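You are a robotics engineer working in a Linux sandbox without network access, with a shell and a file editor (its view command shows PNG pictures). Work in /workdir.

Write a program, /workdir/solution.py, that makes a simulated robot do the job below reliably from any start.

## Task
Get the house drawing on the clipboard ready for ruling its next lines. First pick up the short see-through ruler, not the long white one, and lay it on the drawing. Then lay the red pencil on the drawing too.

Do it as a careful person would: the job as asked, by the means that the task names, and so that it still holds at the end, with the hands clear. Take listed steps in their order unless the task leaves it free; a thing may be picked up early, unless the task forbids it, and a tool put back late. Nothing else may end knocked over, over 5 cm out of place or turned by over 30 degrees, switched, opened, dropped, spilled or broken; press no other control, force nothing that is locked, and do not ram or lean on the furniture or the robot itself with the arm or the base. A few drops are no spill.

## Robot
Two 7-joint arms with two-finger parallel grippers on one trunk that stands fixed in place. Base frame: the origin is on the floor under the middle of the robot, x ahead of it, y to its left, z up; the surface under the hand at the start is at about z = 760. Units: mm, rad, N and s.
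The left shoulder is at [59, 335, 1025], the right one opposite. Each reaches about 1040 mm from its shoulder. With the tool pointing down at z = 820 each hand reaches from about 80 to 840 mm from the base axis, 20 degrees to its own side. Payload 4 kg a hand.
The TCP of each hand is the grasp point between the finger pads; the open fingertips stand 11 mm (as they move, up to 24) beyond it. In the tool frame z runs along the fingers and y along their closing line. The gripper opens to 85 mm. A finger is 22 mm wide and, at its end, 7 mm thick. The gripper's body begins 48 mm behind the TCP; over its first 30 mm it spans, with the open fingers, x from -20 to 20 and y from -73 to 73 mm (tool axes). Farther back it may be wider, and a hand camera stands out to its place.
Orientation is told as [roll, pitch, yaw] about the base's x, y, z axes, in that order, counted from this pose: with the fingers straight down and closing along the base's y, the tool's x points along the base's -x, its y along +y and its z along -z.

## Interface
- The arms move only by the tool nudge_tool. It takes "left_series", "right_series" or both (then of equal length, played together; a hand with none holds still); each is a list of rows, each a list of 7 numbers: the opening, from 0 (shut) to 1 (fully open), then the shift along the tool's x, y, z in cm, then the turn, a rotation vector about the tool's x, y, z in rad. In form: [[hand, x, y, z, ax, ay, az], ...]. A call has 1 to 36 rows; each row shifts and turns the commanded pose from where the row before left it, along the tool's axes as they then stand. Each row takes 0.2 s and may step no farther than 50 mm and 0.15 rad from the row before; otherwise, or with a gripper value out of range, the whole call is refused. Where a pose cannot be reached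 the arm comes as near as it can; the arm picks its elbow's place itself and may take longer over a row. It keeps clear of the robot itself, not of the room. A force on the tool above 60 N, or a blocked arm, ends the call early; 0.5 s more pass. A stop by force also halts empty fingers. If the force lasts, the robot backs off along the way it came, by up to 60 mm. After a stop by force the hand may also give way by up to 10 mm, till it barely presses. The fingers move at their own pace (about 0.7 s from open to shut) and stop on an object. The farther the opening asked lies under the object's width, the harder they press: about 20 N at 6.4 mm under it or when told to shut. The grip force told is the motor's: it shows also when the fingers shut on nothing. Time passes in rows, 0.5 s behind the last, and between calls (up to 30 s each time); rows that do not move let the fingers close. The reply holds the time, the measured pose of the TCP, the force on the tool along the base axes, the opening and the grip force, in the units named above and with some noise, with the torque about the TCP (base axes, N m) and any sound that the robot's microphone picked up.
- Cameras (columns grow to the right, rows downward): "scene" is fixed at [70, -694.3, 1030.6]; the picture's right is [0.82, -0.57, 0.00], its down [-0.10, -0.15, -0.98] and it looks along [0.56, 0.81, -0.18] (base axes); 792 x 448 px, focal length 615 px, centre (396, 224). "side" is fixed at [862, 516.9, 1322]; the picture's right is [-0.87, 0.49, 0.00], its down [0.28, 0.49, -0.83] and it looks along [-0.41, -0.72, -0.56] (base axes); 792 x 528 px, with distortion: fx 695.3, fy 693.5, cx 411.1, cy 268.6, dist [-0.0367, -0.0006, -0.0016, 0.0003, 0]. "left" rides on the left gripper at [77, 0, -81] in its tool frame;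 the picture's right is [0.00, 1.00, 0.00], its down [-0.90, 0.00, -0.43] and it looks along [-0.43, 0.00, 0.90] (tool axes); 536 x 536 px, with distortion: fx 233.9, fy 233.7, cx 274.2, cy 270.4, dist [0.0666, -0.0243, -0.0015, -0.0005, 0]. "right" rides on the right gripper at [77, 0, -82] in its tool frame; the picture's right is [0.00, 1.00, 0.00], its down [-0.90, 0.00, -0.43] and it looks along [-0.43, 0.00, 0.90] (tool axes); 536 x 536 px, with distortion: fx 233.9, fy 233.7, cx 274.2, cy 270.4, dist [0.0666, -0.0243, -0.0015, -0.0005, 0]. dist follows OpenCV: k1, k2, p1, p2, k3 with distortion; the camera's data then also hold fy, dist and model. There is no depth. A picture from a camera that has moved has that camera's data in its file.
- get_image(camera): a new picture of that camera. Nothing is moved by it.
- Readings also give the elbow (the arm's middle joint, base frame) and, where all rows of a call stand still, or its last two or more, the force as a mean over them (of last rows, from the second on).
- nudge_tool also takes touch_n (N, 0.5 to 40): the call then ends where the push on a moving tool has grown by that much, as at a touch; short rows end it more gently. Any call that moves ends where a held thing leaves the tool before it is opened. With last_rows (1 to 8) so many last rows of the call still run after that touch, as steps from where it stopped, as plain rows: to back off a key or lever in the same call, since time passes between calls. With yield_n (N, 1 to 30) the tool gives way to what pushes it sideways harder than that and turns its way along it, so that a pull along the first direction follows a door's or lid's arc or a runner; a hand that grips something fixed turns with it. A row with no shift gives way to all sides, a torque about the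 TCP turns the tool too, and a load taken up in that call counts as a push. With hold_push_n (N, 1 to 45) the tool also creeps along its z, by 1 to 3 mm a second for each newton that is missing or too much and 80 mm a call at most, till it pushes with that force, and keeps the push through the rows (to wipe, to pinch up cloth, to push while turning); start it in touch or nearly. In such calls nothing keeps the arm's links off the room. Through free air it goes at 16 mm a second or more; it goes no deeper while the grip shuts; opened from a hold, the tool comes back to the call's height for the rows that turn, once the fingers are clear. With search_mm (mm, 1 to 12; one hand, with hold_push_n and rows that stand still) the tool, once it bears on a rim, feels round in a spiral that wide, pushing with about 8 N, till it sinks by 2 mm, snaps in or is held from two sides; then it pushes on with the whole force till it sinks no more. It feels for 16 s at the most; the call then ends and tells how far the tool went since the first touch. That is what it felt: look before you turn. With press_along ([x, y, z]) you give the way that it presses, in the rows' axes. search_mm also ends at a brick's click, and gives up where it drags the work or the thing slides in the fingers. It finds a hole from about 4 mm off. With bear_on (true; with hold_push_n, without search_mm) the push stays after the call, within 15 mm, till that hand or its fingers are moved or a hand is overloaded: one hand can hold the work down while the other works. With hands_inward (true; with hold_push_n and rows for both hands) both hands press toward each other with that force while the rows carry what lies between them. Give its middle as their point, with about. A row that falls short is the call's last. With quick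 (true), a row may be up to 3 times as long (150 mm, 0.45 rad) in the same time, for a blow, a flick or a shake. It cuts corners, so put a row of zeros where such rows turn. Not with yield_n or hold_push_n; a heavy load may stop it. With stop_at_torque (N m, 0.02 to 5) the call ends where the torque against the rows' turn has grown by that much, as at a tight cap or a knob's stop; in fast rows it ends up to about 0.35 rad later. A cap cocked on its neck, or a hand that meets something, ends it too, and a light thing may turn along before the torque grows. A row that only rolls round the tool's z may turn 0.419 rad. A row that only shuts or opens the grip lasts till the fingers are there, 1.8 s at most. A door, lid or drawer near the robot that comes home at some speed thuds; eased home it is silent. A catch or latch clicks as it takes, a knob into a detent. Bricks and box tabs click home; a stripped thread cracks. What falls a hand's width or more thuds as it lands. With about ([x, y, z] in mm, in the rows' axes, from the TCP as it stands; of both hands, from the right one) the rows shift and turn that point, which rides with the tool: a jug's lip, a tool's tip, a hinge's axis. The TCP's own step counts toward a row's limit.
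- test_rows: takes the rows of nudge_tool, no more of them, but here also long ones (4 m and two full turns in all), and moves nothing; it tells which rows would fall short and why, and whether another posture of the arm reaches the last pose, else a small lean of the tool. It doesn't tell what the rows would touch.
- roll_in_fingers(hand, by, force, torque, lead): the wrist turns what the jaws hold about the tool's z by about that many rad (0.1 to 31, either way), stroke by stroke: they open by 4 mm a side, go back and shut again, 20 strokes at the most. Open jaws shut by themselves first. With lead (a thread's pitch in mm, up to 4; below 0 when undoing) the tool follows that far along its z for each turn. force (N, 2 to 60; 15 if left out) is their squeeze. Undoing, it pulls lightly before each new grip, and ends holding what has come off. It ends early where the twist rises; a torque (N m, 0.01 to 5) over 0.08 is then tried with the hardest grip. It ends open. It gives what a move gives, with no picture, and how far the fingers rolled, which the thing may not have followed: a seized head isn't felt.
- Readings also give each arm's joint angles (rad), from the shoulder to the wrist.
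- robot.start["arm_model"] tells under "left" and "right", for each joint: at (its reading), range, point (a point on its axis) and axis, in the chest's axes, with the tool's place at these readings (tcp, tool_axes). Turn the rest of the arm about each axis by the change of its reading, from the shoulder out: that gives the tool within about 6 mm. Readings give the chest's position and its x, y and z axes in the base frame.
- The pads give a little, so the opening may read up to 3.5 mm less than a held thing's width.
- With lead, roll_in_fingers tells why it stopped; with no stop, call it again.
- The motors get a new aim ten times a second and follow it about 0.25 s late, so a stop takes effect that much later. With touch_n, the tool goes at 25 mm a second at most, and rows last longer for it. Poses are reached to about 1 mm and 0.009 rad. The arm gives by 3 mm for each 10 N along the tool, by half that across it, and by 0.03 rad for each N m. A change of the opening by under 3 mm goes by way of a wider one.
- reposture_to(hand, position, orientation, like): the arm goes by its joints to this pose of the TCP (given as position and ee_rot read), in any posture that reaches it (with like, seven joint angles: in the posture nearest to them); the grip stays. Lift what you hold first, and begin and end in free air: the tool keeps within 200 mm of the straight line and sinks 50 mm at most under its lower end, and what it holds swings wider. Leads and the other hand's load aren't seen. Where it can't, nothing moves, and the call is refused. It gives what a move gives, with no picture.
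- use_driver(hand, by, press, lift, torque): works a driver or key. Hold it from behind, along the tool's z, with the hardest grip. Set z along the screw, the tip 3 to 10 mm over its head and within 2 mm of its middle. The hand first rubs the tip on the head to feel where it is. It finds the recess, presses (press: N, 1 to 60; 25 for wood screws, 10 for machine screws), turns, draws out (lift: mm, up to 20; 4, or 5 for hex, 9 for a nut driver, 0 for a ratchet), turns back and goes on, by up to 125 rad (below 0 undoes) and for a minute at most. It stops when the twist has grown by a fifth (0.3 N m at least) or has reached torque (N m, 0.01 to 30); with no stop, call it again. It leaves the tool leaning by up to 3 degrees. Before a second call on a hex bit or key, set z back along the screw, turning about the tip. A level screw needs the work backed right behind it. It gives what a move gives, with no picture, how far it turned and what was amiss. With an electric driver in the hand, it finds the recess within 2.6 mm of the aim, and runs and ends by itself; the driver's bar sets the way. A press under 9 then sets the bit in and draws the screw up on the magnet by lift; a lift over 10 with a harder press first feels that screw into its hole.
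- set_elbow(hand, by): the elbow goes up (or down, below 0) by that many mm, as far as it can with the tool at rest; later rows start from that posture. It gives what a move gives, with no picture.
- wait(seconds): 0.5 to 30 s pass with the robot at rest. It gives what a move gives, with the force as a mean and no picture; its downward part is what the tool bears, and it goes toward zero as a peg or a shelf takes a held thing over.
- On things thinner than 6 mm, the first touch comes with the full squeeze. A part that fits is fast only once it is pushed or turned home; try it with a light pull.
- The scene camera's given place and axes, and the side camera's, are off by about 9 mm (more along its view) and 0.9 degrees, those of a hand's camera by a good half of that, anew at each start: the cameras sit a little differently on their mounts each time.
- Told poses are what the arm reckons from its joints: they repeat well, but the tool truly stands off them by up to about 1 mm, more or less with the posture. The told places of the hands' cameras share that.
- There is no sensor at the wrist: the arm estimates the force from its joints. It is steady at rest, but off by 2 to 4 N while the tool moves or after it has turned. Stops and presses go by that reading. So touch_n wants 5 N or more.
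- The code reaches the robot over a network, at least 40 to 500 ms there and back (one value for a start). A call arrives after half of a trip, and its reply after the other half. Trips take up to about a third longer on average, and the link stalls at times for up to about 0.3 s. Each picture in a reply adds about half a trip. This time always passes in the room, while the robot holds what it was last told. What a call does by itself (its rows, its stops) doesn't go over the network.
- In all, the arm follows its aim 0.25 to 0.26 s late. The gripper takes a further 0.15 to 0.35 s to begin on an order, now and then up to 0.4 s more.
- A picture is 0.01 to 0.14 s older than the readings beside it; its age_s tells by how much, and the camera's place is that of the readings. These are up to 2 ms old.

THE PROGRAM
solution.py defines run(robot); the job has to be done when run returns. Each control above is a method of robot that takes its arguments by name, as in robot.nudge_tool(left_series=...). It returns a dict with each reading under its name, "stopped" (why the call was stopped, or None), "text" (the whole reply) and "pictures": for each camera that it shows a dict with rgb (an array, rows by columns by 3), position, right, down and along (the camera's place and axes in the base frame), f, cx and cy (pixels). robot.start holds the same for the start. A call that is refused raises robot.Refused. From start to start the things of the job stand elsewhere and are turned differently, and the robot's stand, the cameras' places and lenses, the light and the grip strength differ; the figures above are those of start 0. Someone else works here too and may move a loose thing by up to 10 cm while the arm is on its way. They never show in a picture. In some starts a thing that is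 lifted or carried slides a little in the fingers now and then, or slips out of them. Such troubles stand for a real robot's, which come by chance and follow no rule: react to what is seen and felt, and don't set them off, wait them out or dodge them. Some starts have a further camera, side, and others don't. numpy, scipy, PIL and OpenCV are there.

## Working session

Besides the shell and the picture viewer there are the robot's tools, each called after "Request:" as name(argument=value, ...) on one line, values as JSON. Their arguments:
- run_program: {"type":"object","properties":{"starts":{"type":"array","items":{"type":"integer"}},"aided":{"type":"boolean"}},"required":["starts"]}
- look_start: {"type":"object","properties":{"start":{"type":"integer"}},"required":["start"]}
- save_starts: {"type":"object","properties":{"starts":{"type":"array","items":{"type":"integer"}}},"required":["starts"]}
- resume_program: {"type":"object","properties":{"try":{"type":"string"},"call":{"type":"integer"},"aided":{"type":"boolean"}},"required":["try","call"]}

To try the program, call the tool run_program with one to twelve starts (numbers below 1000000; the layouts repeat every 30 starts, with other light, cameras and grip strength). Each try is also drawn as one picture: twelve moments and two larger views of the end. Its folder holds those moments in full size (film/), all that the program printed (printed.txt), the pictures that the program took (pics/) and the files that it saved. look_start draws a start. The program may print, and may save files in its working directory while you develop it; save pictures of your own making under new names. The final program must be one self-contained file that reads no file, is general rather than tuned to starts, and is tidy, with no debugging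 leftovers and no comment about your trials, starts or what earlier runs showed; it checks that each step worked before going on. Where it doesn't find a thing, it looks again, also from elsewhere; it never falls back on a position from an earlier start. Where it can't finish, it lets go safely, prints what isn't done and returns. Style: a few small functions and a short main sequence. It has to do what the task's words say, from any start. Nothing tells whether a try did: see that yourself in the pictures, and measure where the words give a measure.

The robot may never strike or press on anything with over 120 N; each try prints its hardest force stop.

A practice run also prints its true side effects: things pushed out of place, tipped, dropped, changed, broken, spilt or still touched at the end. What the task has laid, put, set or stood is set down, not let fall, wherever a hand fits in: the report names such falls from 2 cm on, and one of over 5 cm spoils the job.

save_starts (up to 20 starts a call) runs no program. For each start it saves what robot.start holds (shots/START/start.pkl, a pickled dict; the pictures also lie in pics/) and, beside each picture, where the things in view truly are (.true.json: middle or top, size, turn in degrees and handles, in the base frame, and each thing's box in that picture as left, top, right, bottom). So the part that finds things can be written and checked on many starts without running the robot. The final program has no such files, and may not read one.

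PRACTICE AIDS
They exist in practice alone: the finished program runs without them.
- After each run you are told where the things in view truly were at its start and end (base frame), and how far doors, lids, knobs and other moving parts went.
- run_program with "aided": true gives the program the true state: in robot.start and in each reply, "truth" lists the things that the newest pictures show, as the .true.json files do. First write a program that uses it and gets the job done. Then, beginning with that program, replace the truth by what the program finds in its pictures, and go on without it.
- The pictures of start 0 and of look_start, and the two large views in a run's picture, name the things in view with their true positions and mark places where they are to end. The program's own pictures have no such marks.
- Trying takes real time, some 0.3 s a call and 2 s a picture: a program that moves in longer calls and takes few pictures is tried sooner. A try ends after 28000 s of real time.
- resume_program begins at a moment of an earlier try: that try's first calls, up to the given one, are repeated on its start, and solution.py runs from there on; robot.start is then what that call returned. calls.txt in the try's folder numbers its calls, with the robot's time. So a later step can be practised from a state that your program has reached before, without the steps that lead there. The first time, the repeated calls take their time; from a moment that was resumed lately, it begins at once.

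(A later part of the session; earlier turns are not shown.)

View /workdir/runs/031_start114/film.png

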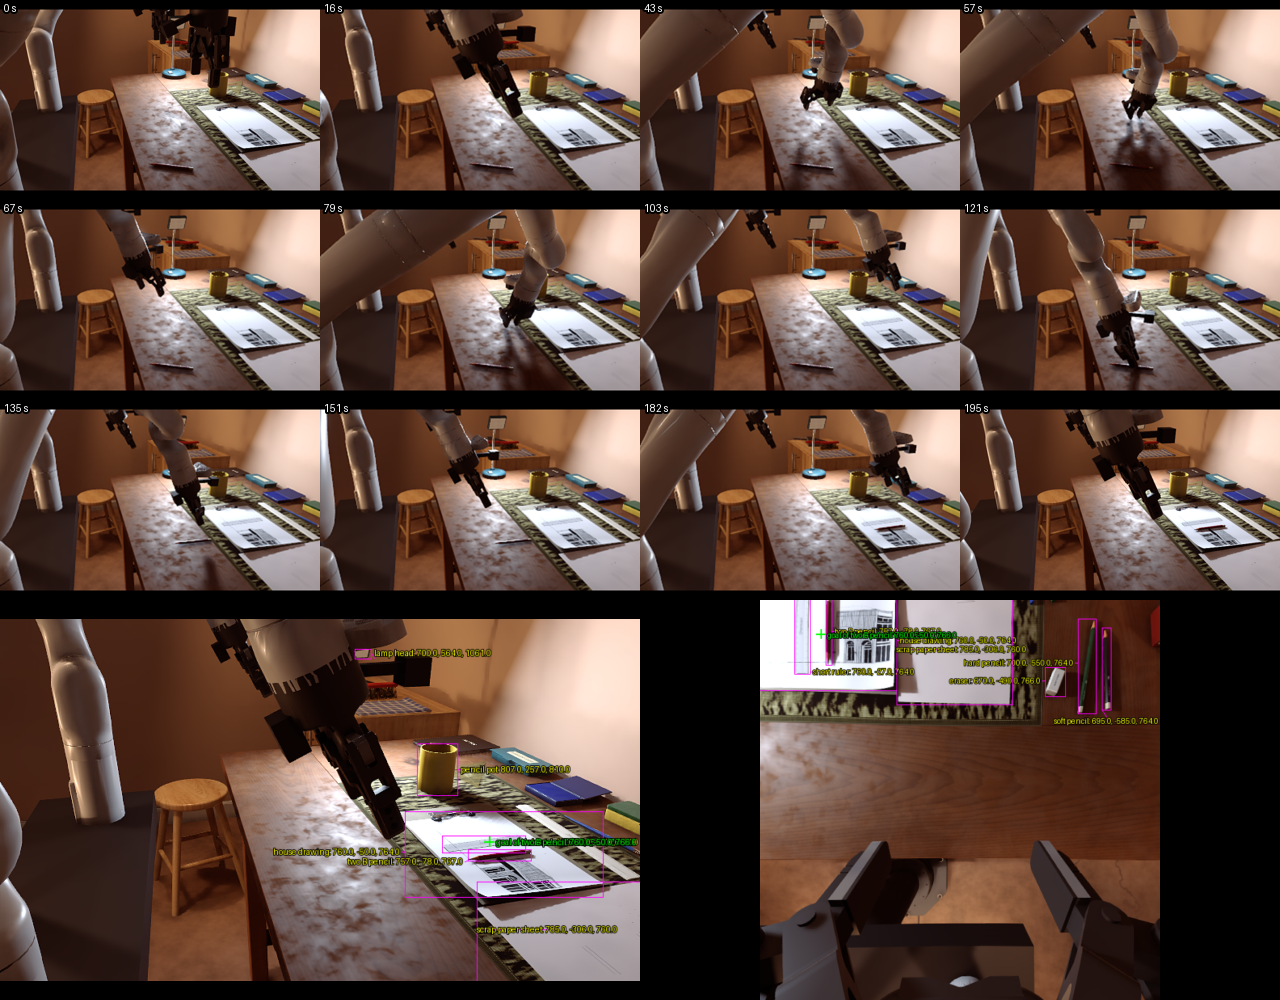

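View /workdir/runs/031_start113/film.png

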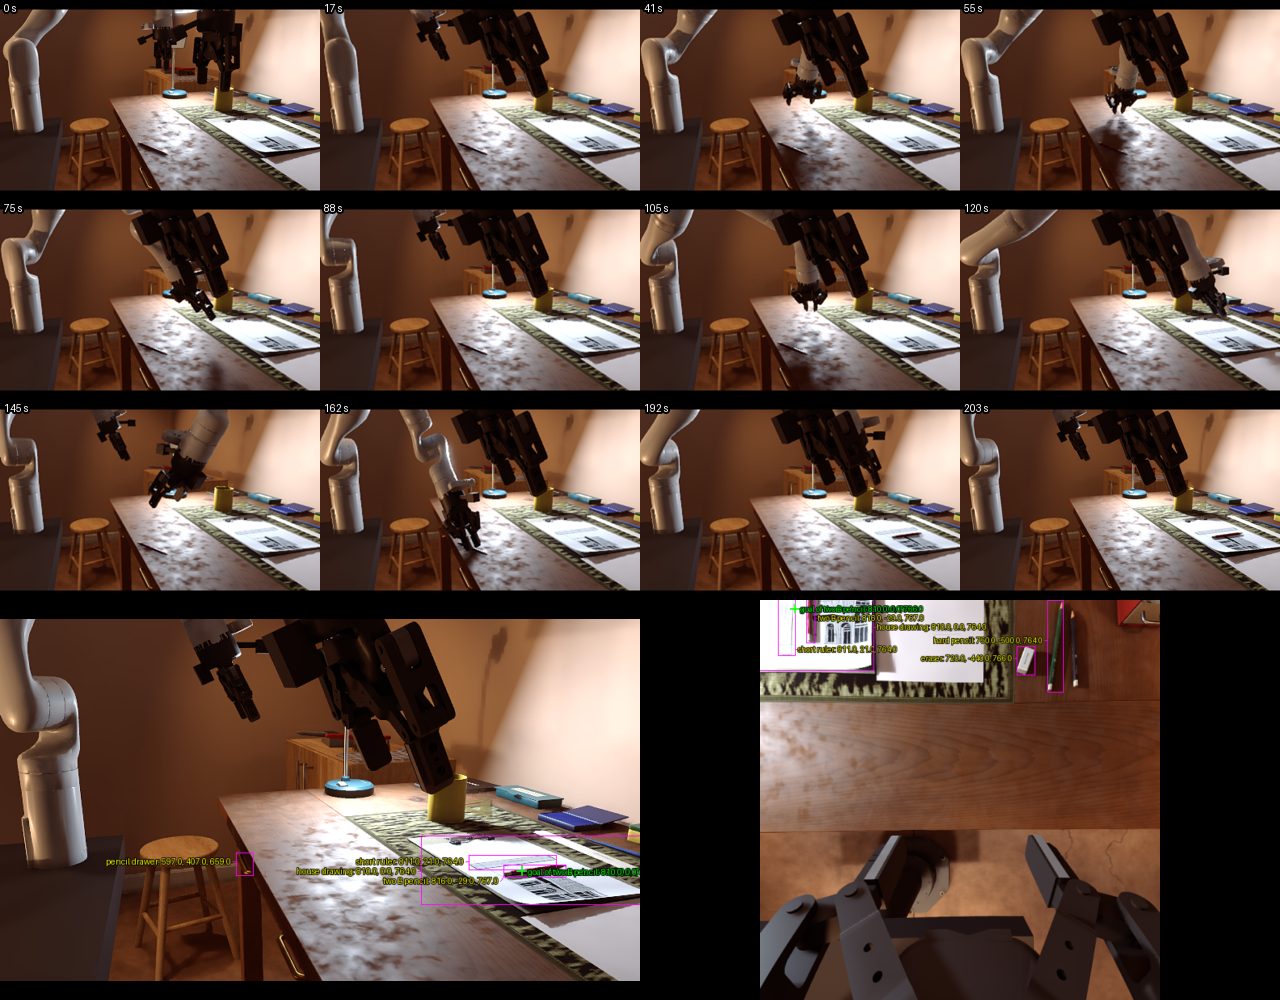

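Request:
run_program(starts=[120,121,122,123,124,125,126,127,128,129])

```text
start 120: the program ran to its end; ended at 184 s after 96 calls; force stops 0; side effects: none; picture: runs/032_start120/film.png
truly, at the start (base frame, mm): short ruler middle [400.0, 17.0, 761.0], turned -94.0 degrees; house drawing middle [760.0, 50.0, 764.0], its own corners [[655.0, 198.0, 763.0], [655.0, -97.0, 776.0], [865.0, -99.0, 765.0], [865.0, 198.0, 763.0]], 100% lying open; two B pencil middle [532.0, -217.0, 764.0], turned -178.0 degrees; eraser middle [670.0, -390.0, 766.0], turned -20.0 degrees; hard pencil middle [700.0, -450.0, 764.0], turned -8.0 degrees; soft pencil middle [695.0, -485.0, 764.0], turned 3.0 degrees; scrap paper sheet middle [785.0, -206.0, 760.0], its own corners [[637.0, -99.0, 760.0], [635.0, -309.0, 760.0], [932.0, -312.0, 760.0], [934.0, -102.0, 760.0]], 100% lying open; shavings drawer middle [766.0, -615.0, 781.0], slid to 0.0 (shut 0.0, open 50.0); colour pencil middle [890.0, -385.0, 764.0], turned 1.0 degrees; colour pencil middle [900.0, -350.0, 764.0], turned -2.0 degrees; sharpener crank middle [770.0, -684.0, 819.0], turned to 0.0 degrees (shut 0.0, open 360.0); instrument drawer middle [547.0, 50.0, 659.0], slid to 0.0 (shut 0.0, open 320.0); clipboard middle [764.0, 73.0, 764.0], turned -90.0 degrees; wire clip middle [765.0, 188.0, 766.0], turned to 0.4 degrees (shut -1.0, open 75.0)
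truly, at the end (base frame, mm): short ruler middle [761.0, 72.0, 764.0], turned 0.0 degrees; house drawing middle [760.0, 50.0, 764.0], its own corners [[655.0, 198.0, 763.0], [655.0, -97.0, 775.0], [865.0, -99.0, 765.0], [865.0, 198.0, 763.0]], 100% lying open; two B pencil middle [761.0, 20.0, 767.0], turned -179.0 degrees; eraser middle [670.0, -390.0, 766.0], turned -20.0 degrees; hard pencil middle [700.0, -450.0, 764.0], turned -8.0 degrees; pencil drawer middle [547.0, 457.0, 659.0], slid to 0.0 (shut 0.0, open 320.0); soft pencil middle [695.0, -485.0, 764.0], turned 3.0 degrees; wire clip middle [765.0, 188.0, 766.0], turned to 0.4 degrees (shut -1.0, open 75.0); pencil pot middle [807.0, 357.0, 810.0], turned -90.0 degrees
truly, parts that move: shavings drawer slides from 0 (shut) to 50 (open) mm: 0 at the start, 0 to 0 on the way, 0 at the end; sharpener crank turns from 0 (shut) to 360 (open) degrees: 0 at the start, 0 to 0 on the way, 0 at the end; instrument drawer slides from 0 (shut) to 320 (open) mm: 0 at the start, 0 to 0 on the way, 0 at the end; wire clip turns from -1 (shut) to 75 (open) degrees: 0.4 at the start, 0.4 to 0.4 on the way, 0.4 at the end; pencil drawer slides from 0 (shut) to 320 (open) mm: 0 at the start, 0 to 0 on the way, 0 at the end; ink pad lid turns from 0 (shut) to 172 (open) degrees: 172 at the start, 172 to 172 on the way, 172 at the end
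The red pencil does not lie right between the fingers.
The red pencil slipped out on the way.
The short ruler and the red pencil lie on the drawing.

start 121: the program ran to its end; ended at 164 s after 76 calls; force stops 0; side effects: none; picture: runs/032_start121/film.png
truly, at the start (base frame, mm): short ruler middle [593.0, 242.0, 761.0], turned 65.0 degrees; house drawing middle [810.0, 0.0, 764.0], its own corners [[705.0, 148.0, 763.0], [705.0, -147.0, 776.0], [915.0, -149.0, 765.0], [915.0, 148.0, 763.0]], 100% lying open; two B pencil middle [430.0, -67.0, 764.0], turned -74.0 degrees; pencil drawer middle [597.0, 407.0, 659.0], slid to 0.0 (shut 0.0, open 320.0); instrument drawer middle [597.0, 0.0, 659.0], slid to 0.0 (shut 0.0, open 320.0); lamp head middle [750.0, 614.0, 1061.0], turned to 0.0 degrees (shut -25.0, open 20.0); pencil pot middle [857.0, 307.0, 810.0], turned -90.0 degrees
truly, at the end (base frame, mm): short ruler middle [814.0, 21.0, 764.0], turned 0.0 degrees; house drawing middle [810.0, 0.0, 764.0], its own corners [[705.0, 148.0, 763.0], [705.0, -147.0, 775.0], [915.0, -149.0, 765.0], [915.0, 148.0, 763.0]], 100% lying open; two B pencil middle [808.0, -27.0, 767.0], turned -180.0 degrees; eraser drawer middle [597.0, -407.0, 659.0], slid to 0.0 (shut 0.0, open 320.0); pencil drawer middle [597.0, 407.0, 659.0], slid to 0.0 (shut 0.0, open 320.0); eraser middle [720.0, -440.0, 766.0], turned -20.0 degrees; hard pencil middle [750.0, -500.0, 764.0], turned -8.0 degrees
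truly, parts that move: pencil drawer slides from 0 (shut) to 320 (open) mm: 0 at the start, 0 to 0 on the way, 0 at the end; instrument drawer slides from 0 (shut) to 320 (open) mm: 0 at the start, 0 to 0 on the way, 0 at the end; lamp head turns from -25 (shut) to 20 (open) degrees: 0 at the start, 0 to 0 on the way, 0 at the end; eraser drawer slides from 0 (shut) to 320 (open) mm: 0 at the start, 0 to 0 on the way, 0 at the end; wire clip turns from -1 (shut) to 75 (open) degrees: 0.4 at the start, 0.4 to 0.4 on the way, 0.4 at the end; lamp switch turns from -10 (shut) to 10 (open) degrees: 10 at the start, 10 to 10 on the way, 10 at the end
The red pencil does not lie right between the fingers.
The short ruler and the red pencil lie on the drawing.

start 122: the program ran to its end; ended at 165 s after 79 calls; force stops 0; side effects: none; picture: runs/032_start122/film.png
truly, at the start (base frame, mm): short ruler middle [505.0, 327.0, 761.0], turned 77.0 degrees; house drawing middle [810.0, -50.0, 764.0], its own corners [[705.0, 98.0, 763.0], [705.0, -197.0, 776.0], [915.0, -198.0, 765.0], [915.0, 98.0, 763.0]], 100% lying open; two B pencil middle [469.0, -14.0, 764.0], turned 59.0 degrees; lamp head middle [750.0, 564.0, 1061.0], turned to 0.0 degrees (shut -25.0, open 20.0); lamp switch middle [718.0, 557.0, 793.0], turned to 10.0 degrees (shut -10.0, open 10.0); drawing lamp middle [750.0, 585.0, 922.0], turned -90.0 degrees; pencil drawer middle [597.0, 357.0, 659.0], slid to 0.0 (shut 0.0, open 320.0); pencil pot middle [857.0, 257.0, 810.0], turned -90.0 degrees; instrument drawer middle [597.0, -50.0, 659.0], slid to 0.0 (shut 0.0, open 320.0); wire clip middle [815.0, 88.0, 766.0], turned to 0.4 degrees (shut -1.0, open 75.0)
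truly, at the end (base frame, mm): short ruler middle [809.0, -28.0, 764.0], turned 2.0 degrees; house drawing middle [810.0, -50.0, 764.0], its own corners [[705.0, 99.0, 763.0], [705.0, -197.0, 775.0], [915.0, -198.0, 765.0], [915.0, 99.0, 763.0]], 100% lying open; two B pencil middle [815.0, -77.0, 767.0], turned 1.0 degrees; pencil drawer middle [597.0, 357.0, 659.0], slid to 0.0 (shut 0.0, open 320.0); eraser drawer middle [597.0, -457.0, 659.0], slid to 0.0 (shut 0.0, open 320.0); lamp head middle [750.0, 564.0, 1061.0], turned to 0.0 degrees (shut -25.0, open 20.0); eraser middle [720.0, -490.0, 766.0], turned -20.0 degrees; lamp switch middle [718.0, 557.0, 793.0], turned to 10.0 degrees (shut -10.0, open 10.0)
truly, parts that move: lamp head turns from -25 (shut) to 20 (open) degrees: 0 at the start, 0 to 0 on the way, 0 at the end; lamp switch turns from -10 (shut) to 10 (open) degrees: 10 at the start, 10 to 10 on the way, 10 at the end; pencil drawer slides from 0 (shut) to 320 (open) mm: 0 at the start, 0 to 0 on the way, 0 at the end; instrument drawer slides from 0 (shut) to 320 (open) mm: 0 at the start, 0 to 0 on the way, 0 at the end; wire clip turns from -1 (shut) to 75 (open) degrees: 0.4 at the start, 0.4 to 0.4 on the way, 0.4 at the end; eraser drawer slides from 0 (shut) to 320 (open) mm: 0 at the start, 0 to 0 on the way, 0 at the end; ink pad lid turns from 0 (shut) to 172 (open) degrees: 172 at the start, 172 to 172 on the way, 172 at the end
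The short ruler does not lie right between the fingers.
The short ruler and the red pencil lie on the drawing.

start 123: the program ran to its end; ended at 179 s after 76 calls; force stops 0; side effects: none; picture: runs/032_start123/film.png
truly, at the start (base frame, mm): short ruler middle [530.0, 39.0, 761.0], turned -45.0 degrees; house drawing middle [760.0, 0.0, 764.0], its own corners [[655.0, 148.0, 763.0], [655.0, -147.0, 776.0], [865.0, -149.0, 765.0], [865.0, 148.0, 763.0]], 100% lying open; two B pencil middle [508.0, -284.0, 764.0], turned -67.0 degrees; wire clip middle [765.0, 138.0, 766.0], turned to 0.4 degrees (shut -1.0, open 75.0); clipboard middle [764.0, 23.0, 764.0], turned -90.0 degrees; instrument drawer middle [547.0, 0.0, 659.0], slid to 0.0 (shut 0.0, open 320.0); eraser middle [670.0, -440.0, 766.0], turned -20.0 degrees; pencil pot middle [807.0, 307.0, 810.0], turned -90.0 degrees; eraser drawer middle [547.0, -407.0, 659.0], slid to 0.0 (shut 0.0, open 320.0); hard pencil middle [700.0, -500.0, 764.0], turned -8.0 degrees; soft pencil middle [695.0, -535.0, 764.0], turned 3.0 degrees; pencil drawer middle [547.0, 407.0, 659.0], slid to 0.0 (shut 0.0, open 320.0)
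truly, at the end (base frame, mm): short ruler middle [761.0, 24.0, 764.0], turned 0.0 degrees; house drawing middle [760.0, 0.0, 764.0], its own corners [[655.0, 148.0, 763.0], [655.0, -147.0, 776.0], [865.0, -149.0, 765.0], [865.0, 148.0, 763.0]], 100% lying open; two B pencil middle [763.0, -30.0, 767.0], turned 0.0 degrees; eraser middle [670.0, -440.0, 766.0], turned -20.0 degrees; eraser drawer middle [547.0, -407.0, 659.0], slid to 0.0 (shut 0.0, open 320.0); pencil drawer middle [547.0, 407.0, 659.0], slid to 0.0 (shut 0.0, open 320.0); hard pencil middle [700.0, -500.0, 764.0], turned -8.0 degrees; lamp head middle [700.0, 614.0, 1061.0], turned to 0.0 degrees (shut -25.0, open 20.0); soft pencil middle [695.0, -535.0, 764.0], turned 3.0 degrees; lamp switch middle [668.0, 607.0, 793.0], turned to 10.0 degrees (shut -10.0, open 10.0); pencil pot middle [807.0, 307.0, 810.0], turned -90.0 degrees; scrap paper sheet middle [785.0, -256.0, 760.0], its own corners [[637.0, -149.0, 760.0], [635.0, -359.0, 760.0], [932.0, -362.0, 760.0], [934.0, -152.0, 760.0]], 100% lying open
truly, parts that move: wire clip turns from -1 (shut) to 75 (open) degrees: 0.4 at the start, 0.4 to 0.4 on the way, 0.4 at the end; instrument drawer slides from 0 (shut) to 320 (open) mm: 0 at the start, 0 to 0 on the way, 0 at the end; eraser drawer slides from 0 (shut) to 320 (open) mm: 0 at the start, 0 to 0 on the way, 0 at the end; pencil drawer slides from 0 (shut) to 320 (open) mm: 0 at the start, 0 to 0 on the way, 0 at the end; lamp head turns from -25 (shut) to 20 (open) degrees: 0 at the start, 0 to 0 on the way, 0 at the end; lamp switch turns from -10 (shut) to 10 (open) degrees: 10 at the start, 10 to 10 on the way, 10 at the end; ink pad lid turns from 0 (shut) to 172 (open)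 degrees: 172 at the start, 172 to 172 on the way, 172 at the end
The short ruler does not lie right between the fingers.
The short ruler and the red pencil lie on the drawing.

start 124: the program ran to its end; ended at 142 s after 61 calls; force stops 0; side effects: none; picture: runs/032_start124/film.png
truly, at the start (base frame, mm): short ruler middle [432.0, 221.0, 761.0], turned -112.0 degrees; house drawing middle [810.0, -50.0, 764.0], its own corners [[705.0, 98.0, 763.0], [705.0, -197.0, 776.0], [915.0, -199.0, 765.0], [915.0, 98.0, 763.0]], 100% lying open; two B pencil middle [617.0, -284.0, 764.0], turned -42.0 degrees; eraser middle [720.0, -490.0, 766.0], turned -20.0 degrees; scrap paper sheet middle [835.0, -306.0, 760.0], its own corners [[687.0, -199.0, 760.0], [685.0, -409.0, 760.0], [982.0, -412.0, 760.0], [984.0, -202.0, 760.0]], 100% lying open; eraser drawer middle [597.0, -457.0, 659.0], slid to 0.0 (shut 0.0, open 320.0); hard pencil middle [750.0, -550.0, 764.0], turned -8.0 degrees; soft pencil middle [745.0, -585.0, 764.0], turned 3.0 degrees; pencil drawer middle [597.0, 357.0, 659.0], slid to 0.0 (shut 0.0, open 320.0); instrument drawer middle [597.0, -50.0, 659.0], slid to 0.0 (shut 0.0, open 320.0); wire clip middle [815.0, 88.0, 766.0], turned to 0.4 degrees (shut -1.0, open 75.0); pencil pot middle [857.0, 257.0, 810.0], turned -90.0 degrees; lamp head middle [750.0, 564.0, 1061.0], turned to 0.0 degrees (shut -25.0, open 20.0); clipboard middle [814.0, -27.0, 764.0], turned -90.0 degrees; colour pencil middle [950.0, -450.0, 764.0], turned -2.0 degrees; colour pencil middle [940.0, -485.0, 764.0], turned 1.0 degrees
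truly, at the end (base frame, mm): short ruler middle [810.0, -28.0, 764.0], turned -180.0 degrees; house drawing middle [810.0, -50.0, 764.0], its own corners [[705.0, 98.0, 763.0], [705.0, -197.0, 775.0], [915.0, -199.0, 765.0], [915.0, 98.0, 763.0]], 100% lying open; two B pencil middle [813.0, -76.0, 767.0], turned 0.0 degrees; pencil drawer middle [597.0, 357.0, 659.0], slid to 0.0 (shut 0.0, open 320.0); eraser drawer middle [597.0, -457.0, 659.0], slid to 0.0 (shut 0.0, open 320.0); lamp head middle [750.0, 564.0, 1061.0], turned to 0.0 degrees (shut -25.0, open 20.0); eraser middle [720.0, -490.0, 766.0], turned -20.0 degrees; lamp switch middle [718.0, 557.0, 793.0], turned to 10.0 degrees (shut -10.0, open 10.0)
truly, parts that move: eraser drawer slides from 0 (shut) to 320 (open) mm: 0 at the start, 0 to 0 on the way, 0 at the end; pencil drawer slides from 0 (shut) to 320 (open) mm: 0 at the start, 0 to 0 on the way, 0 at the end; instrument drawer slides from 0 (shut) to 320 (open) mm: 0 at the start, 0 to 0 on the way, 0 at the end; wire clip turns from -1 (shut) to 75 (open) degrees: 0.4 at the start, 0.4 to 0.4 on the way, 0.4 at the end; lamp head turns from -25 (shut) to 20 (open) degrees: 0 at the start, 0 to 0 on the way, 0 at the end; lamp switch turns from -10 (shut) to 10 (open) degrees: 10 at the start, 10 to 10 on the way, 10 at the end; ink pad lid turns from 0 (shut) to 172 (open) degrees: 172 at the start, 172 to 172 on the way, 172 at the end
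The short ruler and the red pencil lie on the drawing.

start 125: the program ran to its end; ended at 138 s after 61 calls; force stops 0; side effects: none; picture: runs/032_start125/film.png
truly, at the start (base frame, mm): short ruler middle [425.0, 13.0, 761.0], turned 122.0 degrees; house drawing middle [760.0, 0.0, 764.0], its own corners [[655.0, 148.0, 763.0], [655.0, -147.0, 776.0], [865.0, -149.0, 765.0], [865.0, 148.0, 763.0]], 100% lying open; two B pencil middle [458.0, -177.0, 764.0], turned 61.0 degrees; eraser middle [670.0, -440.0, 766.0], turned -20.0 degrees; scrap paper sheet middle [785.0, -256.0, 760.0], its own corners [[637.0, -149.0, 760.0], [635.0, -359.0, 760.0], [932.0, -362.0, 760.0], [934.0, -152.0, 760.0]], 100% lying open; hard pencil middle [700.0, -500.0, 764.0], turned -8.0 degrees; soft pencil middle [695.0, -535.0, 764.0], turned 3.0 degrees; wire clip middle [765.0, 138.0, 766.0], turned to 0.4 degrees (shut -1.0, open 75.0); clipboard middle [764.0, 23.0, 764.0], turned -90.0 degrees
truly, at the end (base frame, mm): short ruler middle [760.0, 23.0, 764.0], turned 180.0 degrees; house drawing middle [760.0, 0.0, 764.0], its own corners [[655.0, 148.0, 763.0], [655.0, -147.0, 775.0], [865.0, -149.0, 765.0], [865.0, 148.0, 763.0]], 100% lying open; two B pencil middle [762.0, -30.0, 767.0], turned -1.0 degrees; eraser middle [670.0, -440.0, 766.0], turned -20.0 degrees; hard pencil middle [700.0, -500.0, 764.0], turned -8.0 degrees; lamp head middle [700.0, 614.0, 1061.0], turned to 0.0 degrees (shut -25.0, open 20.0); soft pencil middle [695.0, -535.0, 764.0], turned 3.0 degrees; lamp switch middle [668.0, 607.0, 793.0], turned to 10.0 degrees (shut -10.0, open 10.0); pencil pot middle [807.0, 307.0, 810.0], turned -90.0 degrees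; scrap paper sheet middle [785.0, -256.0, 760.0], its own corners [[637.0, -149.0, 760.0], [635.0, -359.0, 760.0], [932.0, -362.0, 760.0], [934.0, -152.0, 760.0]], 100% lying open
truly, parts that move: wire clip turns from -1 (shut) to 75 (open) degrees: 0.4 at the start, 0.4 to 0.4 on the way, 0.4 at the end; lamp head turns from -25 (shut) to 20 (open) degrees: 0 at the start, 0 to 0 on the way, 0 at the end; lamp switch turns from -10 (shut) to 10 (open) degrees: 10 at the start, 10 to 10 on the way, 10 at the end
The short ruler and the red pencil lie on the drawing.

start 126: the program ran to its end; ended at 251 s after 113 calls; force stops 0; side effects: none; picture: runs/032_start126/film.png
truly, at the start (base frame, mm): short ruler middle [579.0, 325.0, 761.0], turned 73.0 degrees; house drawing middle [760.0, 0.0, 764.0], its own corners [[655.0, 148.0, 763.0], [655.0, -147.0, 776.0], [865.0, -149.0, 765.0], [865.0, 148.0, 763.0]], 100% lying open; two B pencil middle [399.0, -348.0, 764.0], turned -128.0 degrees; pencil pot middle [807.0, 307.0, 810.0], turned -90.0 degrees; wire clip middle [765.0, 138.0, 766.0], turned to 0.4 degrees (shut -1.0, open 75.0); lamp head middle [700.0, 614.0, 1061.0], turned to 0.0 degrees (shut -25.0, open 20.0); clipboard middle [764.0, 23.0, 764.0], turned -90.0 degrees; lamp switch middle [668.0, 607.0, 793.0], turned to 10.0 degrees (shut -10.0, open 10.0); drawing lamp middle [700.0, 635.0, 922.0], turned -90.0 degrees; broad set square middle [973.0, 369.0, 761.0], turned -82.0 degrees
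truly, at the end (base frame, mm): short ruler middle [761.0, 23.0, 764.0], turned 0.0 degrees; house drawing middle [760.0, 0.0, 764.0], its own corners [[655.0, 148.0, 763.0], [655.0, -147.0, 776.0], [865.0, -149.0, 765.0], [865.0, 148.0, 763.0]], 100% lying open; two B pencil middle [763.0, -26.0, 767.0], turned 0.0 degrees; eraser middle [670.0, -440.0, 766.0], turned -20.0 degrees; hard pencil middle [700.0, -500.0, 764.0], turned -8.0 degrees; lamp head middle [700.0, 614.0, 1061.0], turned to 0.0 degrees (shut -25.0, open 20.0); soft pencil middle [695.0, -535.0, 764.0], turned 3.0 degrees; lamp switch middle [668.0, 607.0, 793.0], turned to 10.0 degrees (shut -10.0, open 10.0); pencil pot middle [807.0, 307.0, 810.0], turned -90.0 degrees; scrap paper sheet middle [785.0, -256.0, 760.0], its own corners [[637.0, -149.0, 760.0], [635.0, -359.0, 760.0], [932.0, -362.0, 760.0], [934.0, -152.0, 760.0]], 100% lying open
truly, parts that move: wire clip turns from -1 (shut) to 75 (open) degrees: 0.4 at the start, 0.4 to 0.4 on the way, 0.4 at the end; lamp head turns from -25 (shut) to 20 (open) degrees: 0 at the start, 0 to 0 on the way, 0 at the end; lamp switch turns from -10 (shut) to 10 (open) degrees: 10 at the start, 10 to 10 on the way, 10 at the end
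The short ruler does not lie right between the fingers.
The short ruler slipped out on the way.
The fingers missed the short ruler.
The short ruler and the red pencil lie on the drawing.

start 127: the program ran to its end; ended at 135 s after 61 calls; force stops 0; side effects: none; picture: runs/032_start127/film.png
truly, at the start (base frame, mm): short ruler middle [329.0, 132.0, 761.0], turned 99.0 degrees; house drawing middle [710.0, -50.0, 764.0], its own corners [[605.0, 98.0, 763.0], [605.0, -197.0, 776.0], [815.0, -199.0, 765.0], [815.0, 98.0, 763.0]], 100% lying open; two B pencil middle [392.0, -161.0, 764.0], turned -123.0 degrees; scrap paper sheet middle [735.0, -306.0, 760.0], its own corners [[587.0, -199.0, 760.0], [585.0, -409.0, 760.0], [882.0, -412.0, 760.0], [884.0, -202.0, 760.0]], 100% lying open; eraser middle [620.0, -490.0, 766.0], turned -20.0 degrees; wire clip middle [715.0, 88.0, 766.0], turned to 0.4 degrees (shut -1.0, open 75.0); clipboard middle [714.0, -27.0, 764.0], turned -90.0 degrees; instrument drawer middle [497.0, -50.0, 659.0], slid to 0.0 (shut 0.0, open 320.0); eraser drawer middle [497.0, -457.0, 659.0], slid to 0.0 (shut 0.0, open 320.0); pencil pot middle [757.0, 257.0, 810.0], turned -90.0 degrees; hard pencil middle [650.0, -550.0, 764.0], turned -8.0 degrees
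truly, at the end (base frame, mm): short ruler middle [709.0, -32.0, 764.0], turned 0.0 degrees; house drawing middle [710.0, -50.0, 764.0], its own corners [[605.0, 98.0, 763.0], [605.0, -197.0, 775.0], [815.0, -199.0, 765.0], [815.0, 98.0, 763.0]], 100% lying open; two B pencil middle [708.0, -80.0, 767.0], turned 179.0 degrees; eraser middle [620.0, -490.0, 766.0], turned -20.0 degrees; eraser drawer middle [497.0, -457.0, 659.0], slid to 0.0 (shut 0.0, open 320.0); scrap paper sheet middle [735.0, -306.0, 760.0], its own corners [[587.0, -199.0, 760.0], [585.0, -409.0, 760.0], [882.0, -412.0, 760.0], [884.0, -202.0, 760.0]], 100% lying open; pencil pot middle [757.0, 257.0, 810.0], turned -90.0 degrees; hard pencil middle [650.0, -550.0, 764.0], turned -8.0 degrees; soft pencil middle [645.0, -585.0, 764.0], turned 3.0 degrees; instrument drawer middle [497.0, -50.0, 659.0], slid to 0.0 (shut 0.0, open 320.0); wire clip middle [715.0, 88.0, 766.0], turned to 0.4 degrees (shut -1.0, open 75.0)
truly, parts that move: wire clip turns from -1 (shut) to 75 (open) degrees: 0.4 at the start, 0.4 to 0.4 on the way, 0.4 at the end; instrument drawer slides from 0 (shut) to 320 (open) mm: 0 at the start, 0 to 0 on the way, 0 at the end; eraser drawer slides from 0 (shut) to 320 (open) mm: 0 at the start, 0 to 0 on the way, 0 at the end; lamp switch turns from -10 (shut) to 10 (open) degrees: 10 at the start, 10 to 10 on the way, 10 at the end; ink pad lid turns from 0 (shut) to 172 (open) degrees: 172 at the start, 172 to 172 on the way, 172 at the end
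The short ruler and the red pencil lie on the drawing.

start 128: the program ran to its end; ended at 170 s after 76 calls; force stops 0; side effects: none; picture: runs/032_start128/film.png
truly, at the start (base frame, mm): short ruler middle [483.0, 318.0, 761.0], turned -91.0 degrees; house drawing middle [810.0, 0.0, 764.0], its own corners [[705.0, 148.0, 763.0], [705.0, -147.0, 776.0], [915.0, -149.0, 765.0], [915.0, 148.0, 763.0]], 100% lying open; two B pencil middle [486.0, -350.0, 764.0], turned -144.0 degrees; eraser middle [720.0, -440.0, 766.0], turned -20.0 degrees; wire clip middle [815.0, 138.0, 766.0], turned to 0.4 degrees (shut -1.0, open 75.0); pencil pot middle [857.0, 307.0, 810.0], turned -90.0 degrees; scrap paper sheet middle [835.0, -256.0, 760.0], its own corners [[687.0, -149.0, 760.0], [685.0, -359.0, 760.0], [982.0, -362.0, 760.0], [984.0, -152.0, 760.0]], 100% lying open; hard pencil middle [750.0, -500.0, 764.0], turned -8.0 degrees
truly, at the end (base frame, mm): short ruler middle [811.0, 19.0, 764.0], turned -180.0 degrees; house drawing middle [810.0, 0.0, 764.0], its own corners [[705.0, 148.0, 763.0], [705.0, -147.0, 775.0], [915.0, -149.0, 765.0], [915.0, 148.0, 763.0]], 100% lying open; two B pencil middle [807.0, -28.0, 767.0], turned -179.0 degrees; eraser middle [720.0, -440.0, 766.0], turned -20.0 degrees; hard pencil middle [750.0, -500.0, 764.0], turned -8.0 degrees; lamp head middle [750.0, 614.0, 1061.0], turned to 0.0 degrees (shut -25.0, open 20.0)
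truly, parts that move: wire clip turns from -1 (shut) to 75 (open) degrees: 0.4 at the start, 0.4 to 0.4 on the way, 0.4 at the end; lamp head turns from -25 (shut) to 20 (open) degrees: 0 at the start, 0 to 0 on the way, 0 at the end; lamp switch turns from -10 (shut) to 10 (open) degrees: 10 at the start, 10 to 10 on the way, 10 at the end; ink pad lid turns from 0 (shut) to 172 (open) degrees: 172 at the start, 172 to 172 on the way, 172 at the end
The short ruler does not lie right between the fingers.
The short ruler and the red pencil lie on the drawing.

start 129: the program ran to its end; ended at 129 s after 60 calls; force stops 0; side effects: none; picture: runs/032_start129/film.png
truly, at the start (base frame, mm): short ruler middle [554.0, 352.0, 761.0], turned -8.0 degrees; house drawing middle [760.0, 50.0, 764.0], its own corners [[655.0, 198.0, 763.0], [655.0, -97.0, 776.0], [865.0, -98.0, 765.0], [865.0, 198.0, 763.0]], 100% lying open; two B pencil middle [428.0, -10.0, 764.0], turned -176.0 degrees; lamp head middle [700.0, 664.0, 1061.0], turned to 0.0 degrees (shut -25.0, open 20.0); pencil pot middle [807.0, 357.0, 810.0], turned -90.0 degrees; lamp switch middle [668.0, 657.0, 793.0], turned to 10.0 degrees (shut -10.0, open 10.0); instrument drawer middle [547.0, 50.0, 659.0], slid to 0.0 (shut 0.0, open 320.0); wire clip middle [765.0, 188.0, 766.0], turned to 0.4 degrees (shut -1.0, open 75.0); drawing lamp middle [700.0, 685.0, 922.0], turned -90.0 degrees
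truly, at the end (base frame, mm): short ruler middle [762.0, 71.0, 764.0], turned 0.0 degrees; house drawing middle [760.0, 50.0, 764.0], its own corners [[655.0, 199.0, 763.0], [655.0, -97.0, 775.0], [865.0, -98.0, 765.0], [865.0, 199.0, 763.0]], 100% lying open; two B pencil middle [758.0, 21.0, 767.0], turned 180.0 degrees; eraser middle [670.0, -390.0, 766.0], turned -20.0 degrees; eraser drawer middle [547.0, -357.0, 659.0], slid to 0.0 (shut 0.0, open 320.0); hard pencil middle [700.0, -450.0, 764.0], turned -8.0 degrees; soft pencil middle [695.0, -485.0, 764.0], turned 3.0 degrees; wire clip middle [765.0, 188.0, 766.0], turned to 0.4 degrees (shut -1.0, open 75.0); pencil pot middle [807.0, 357.0, 810.0], turned -90.0 degrees
truly, parts that move: lamp head turns from -25 (shut) to 20 (open) degrees: 0 at the start, 0 to 0 on the way, 0 at the end; lamp switch turns from -10 (shut) to 10 (open) degrees: 10 at the start, 10 to 10 on the way, 10 at the end; instrument drawer slides from 0 (shut) to 320 (open) mm: 0 at the start, 0 to 0 on the way, 0 at the end; wire clip turns from -1 (shut) to 75 (open) degrees: 0.4 at the start, 0.4 to 0.4 on the way, 0.4 at the end; eraser drawer slides from 0 (shut) to 320 (open) mm: 0 at the start, 0 to 0 on the way, 0 at the end
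The short ruler and the red pencil lie on the drawing.
```

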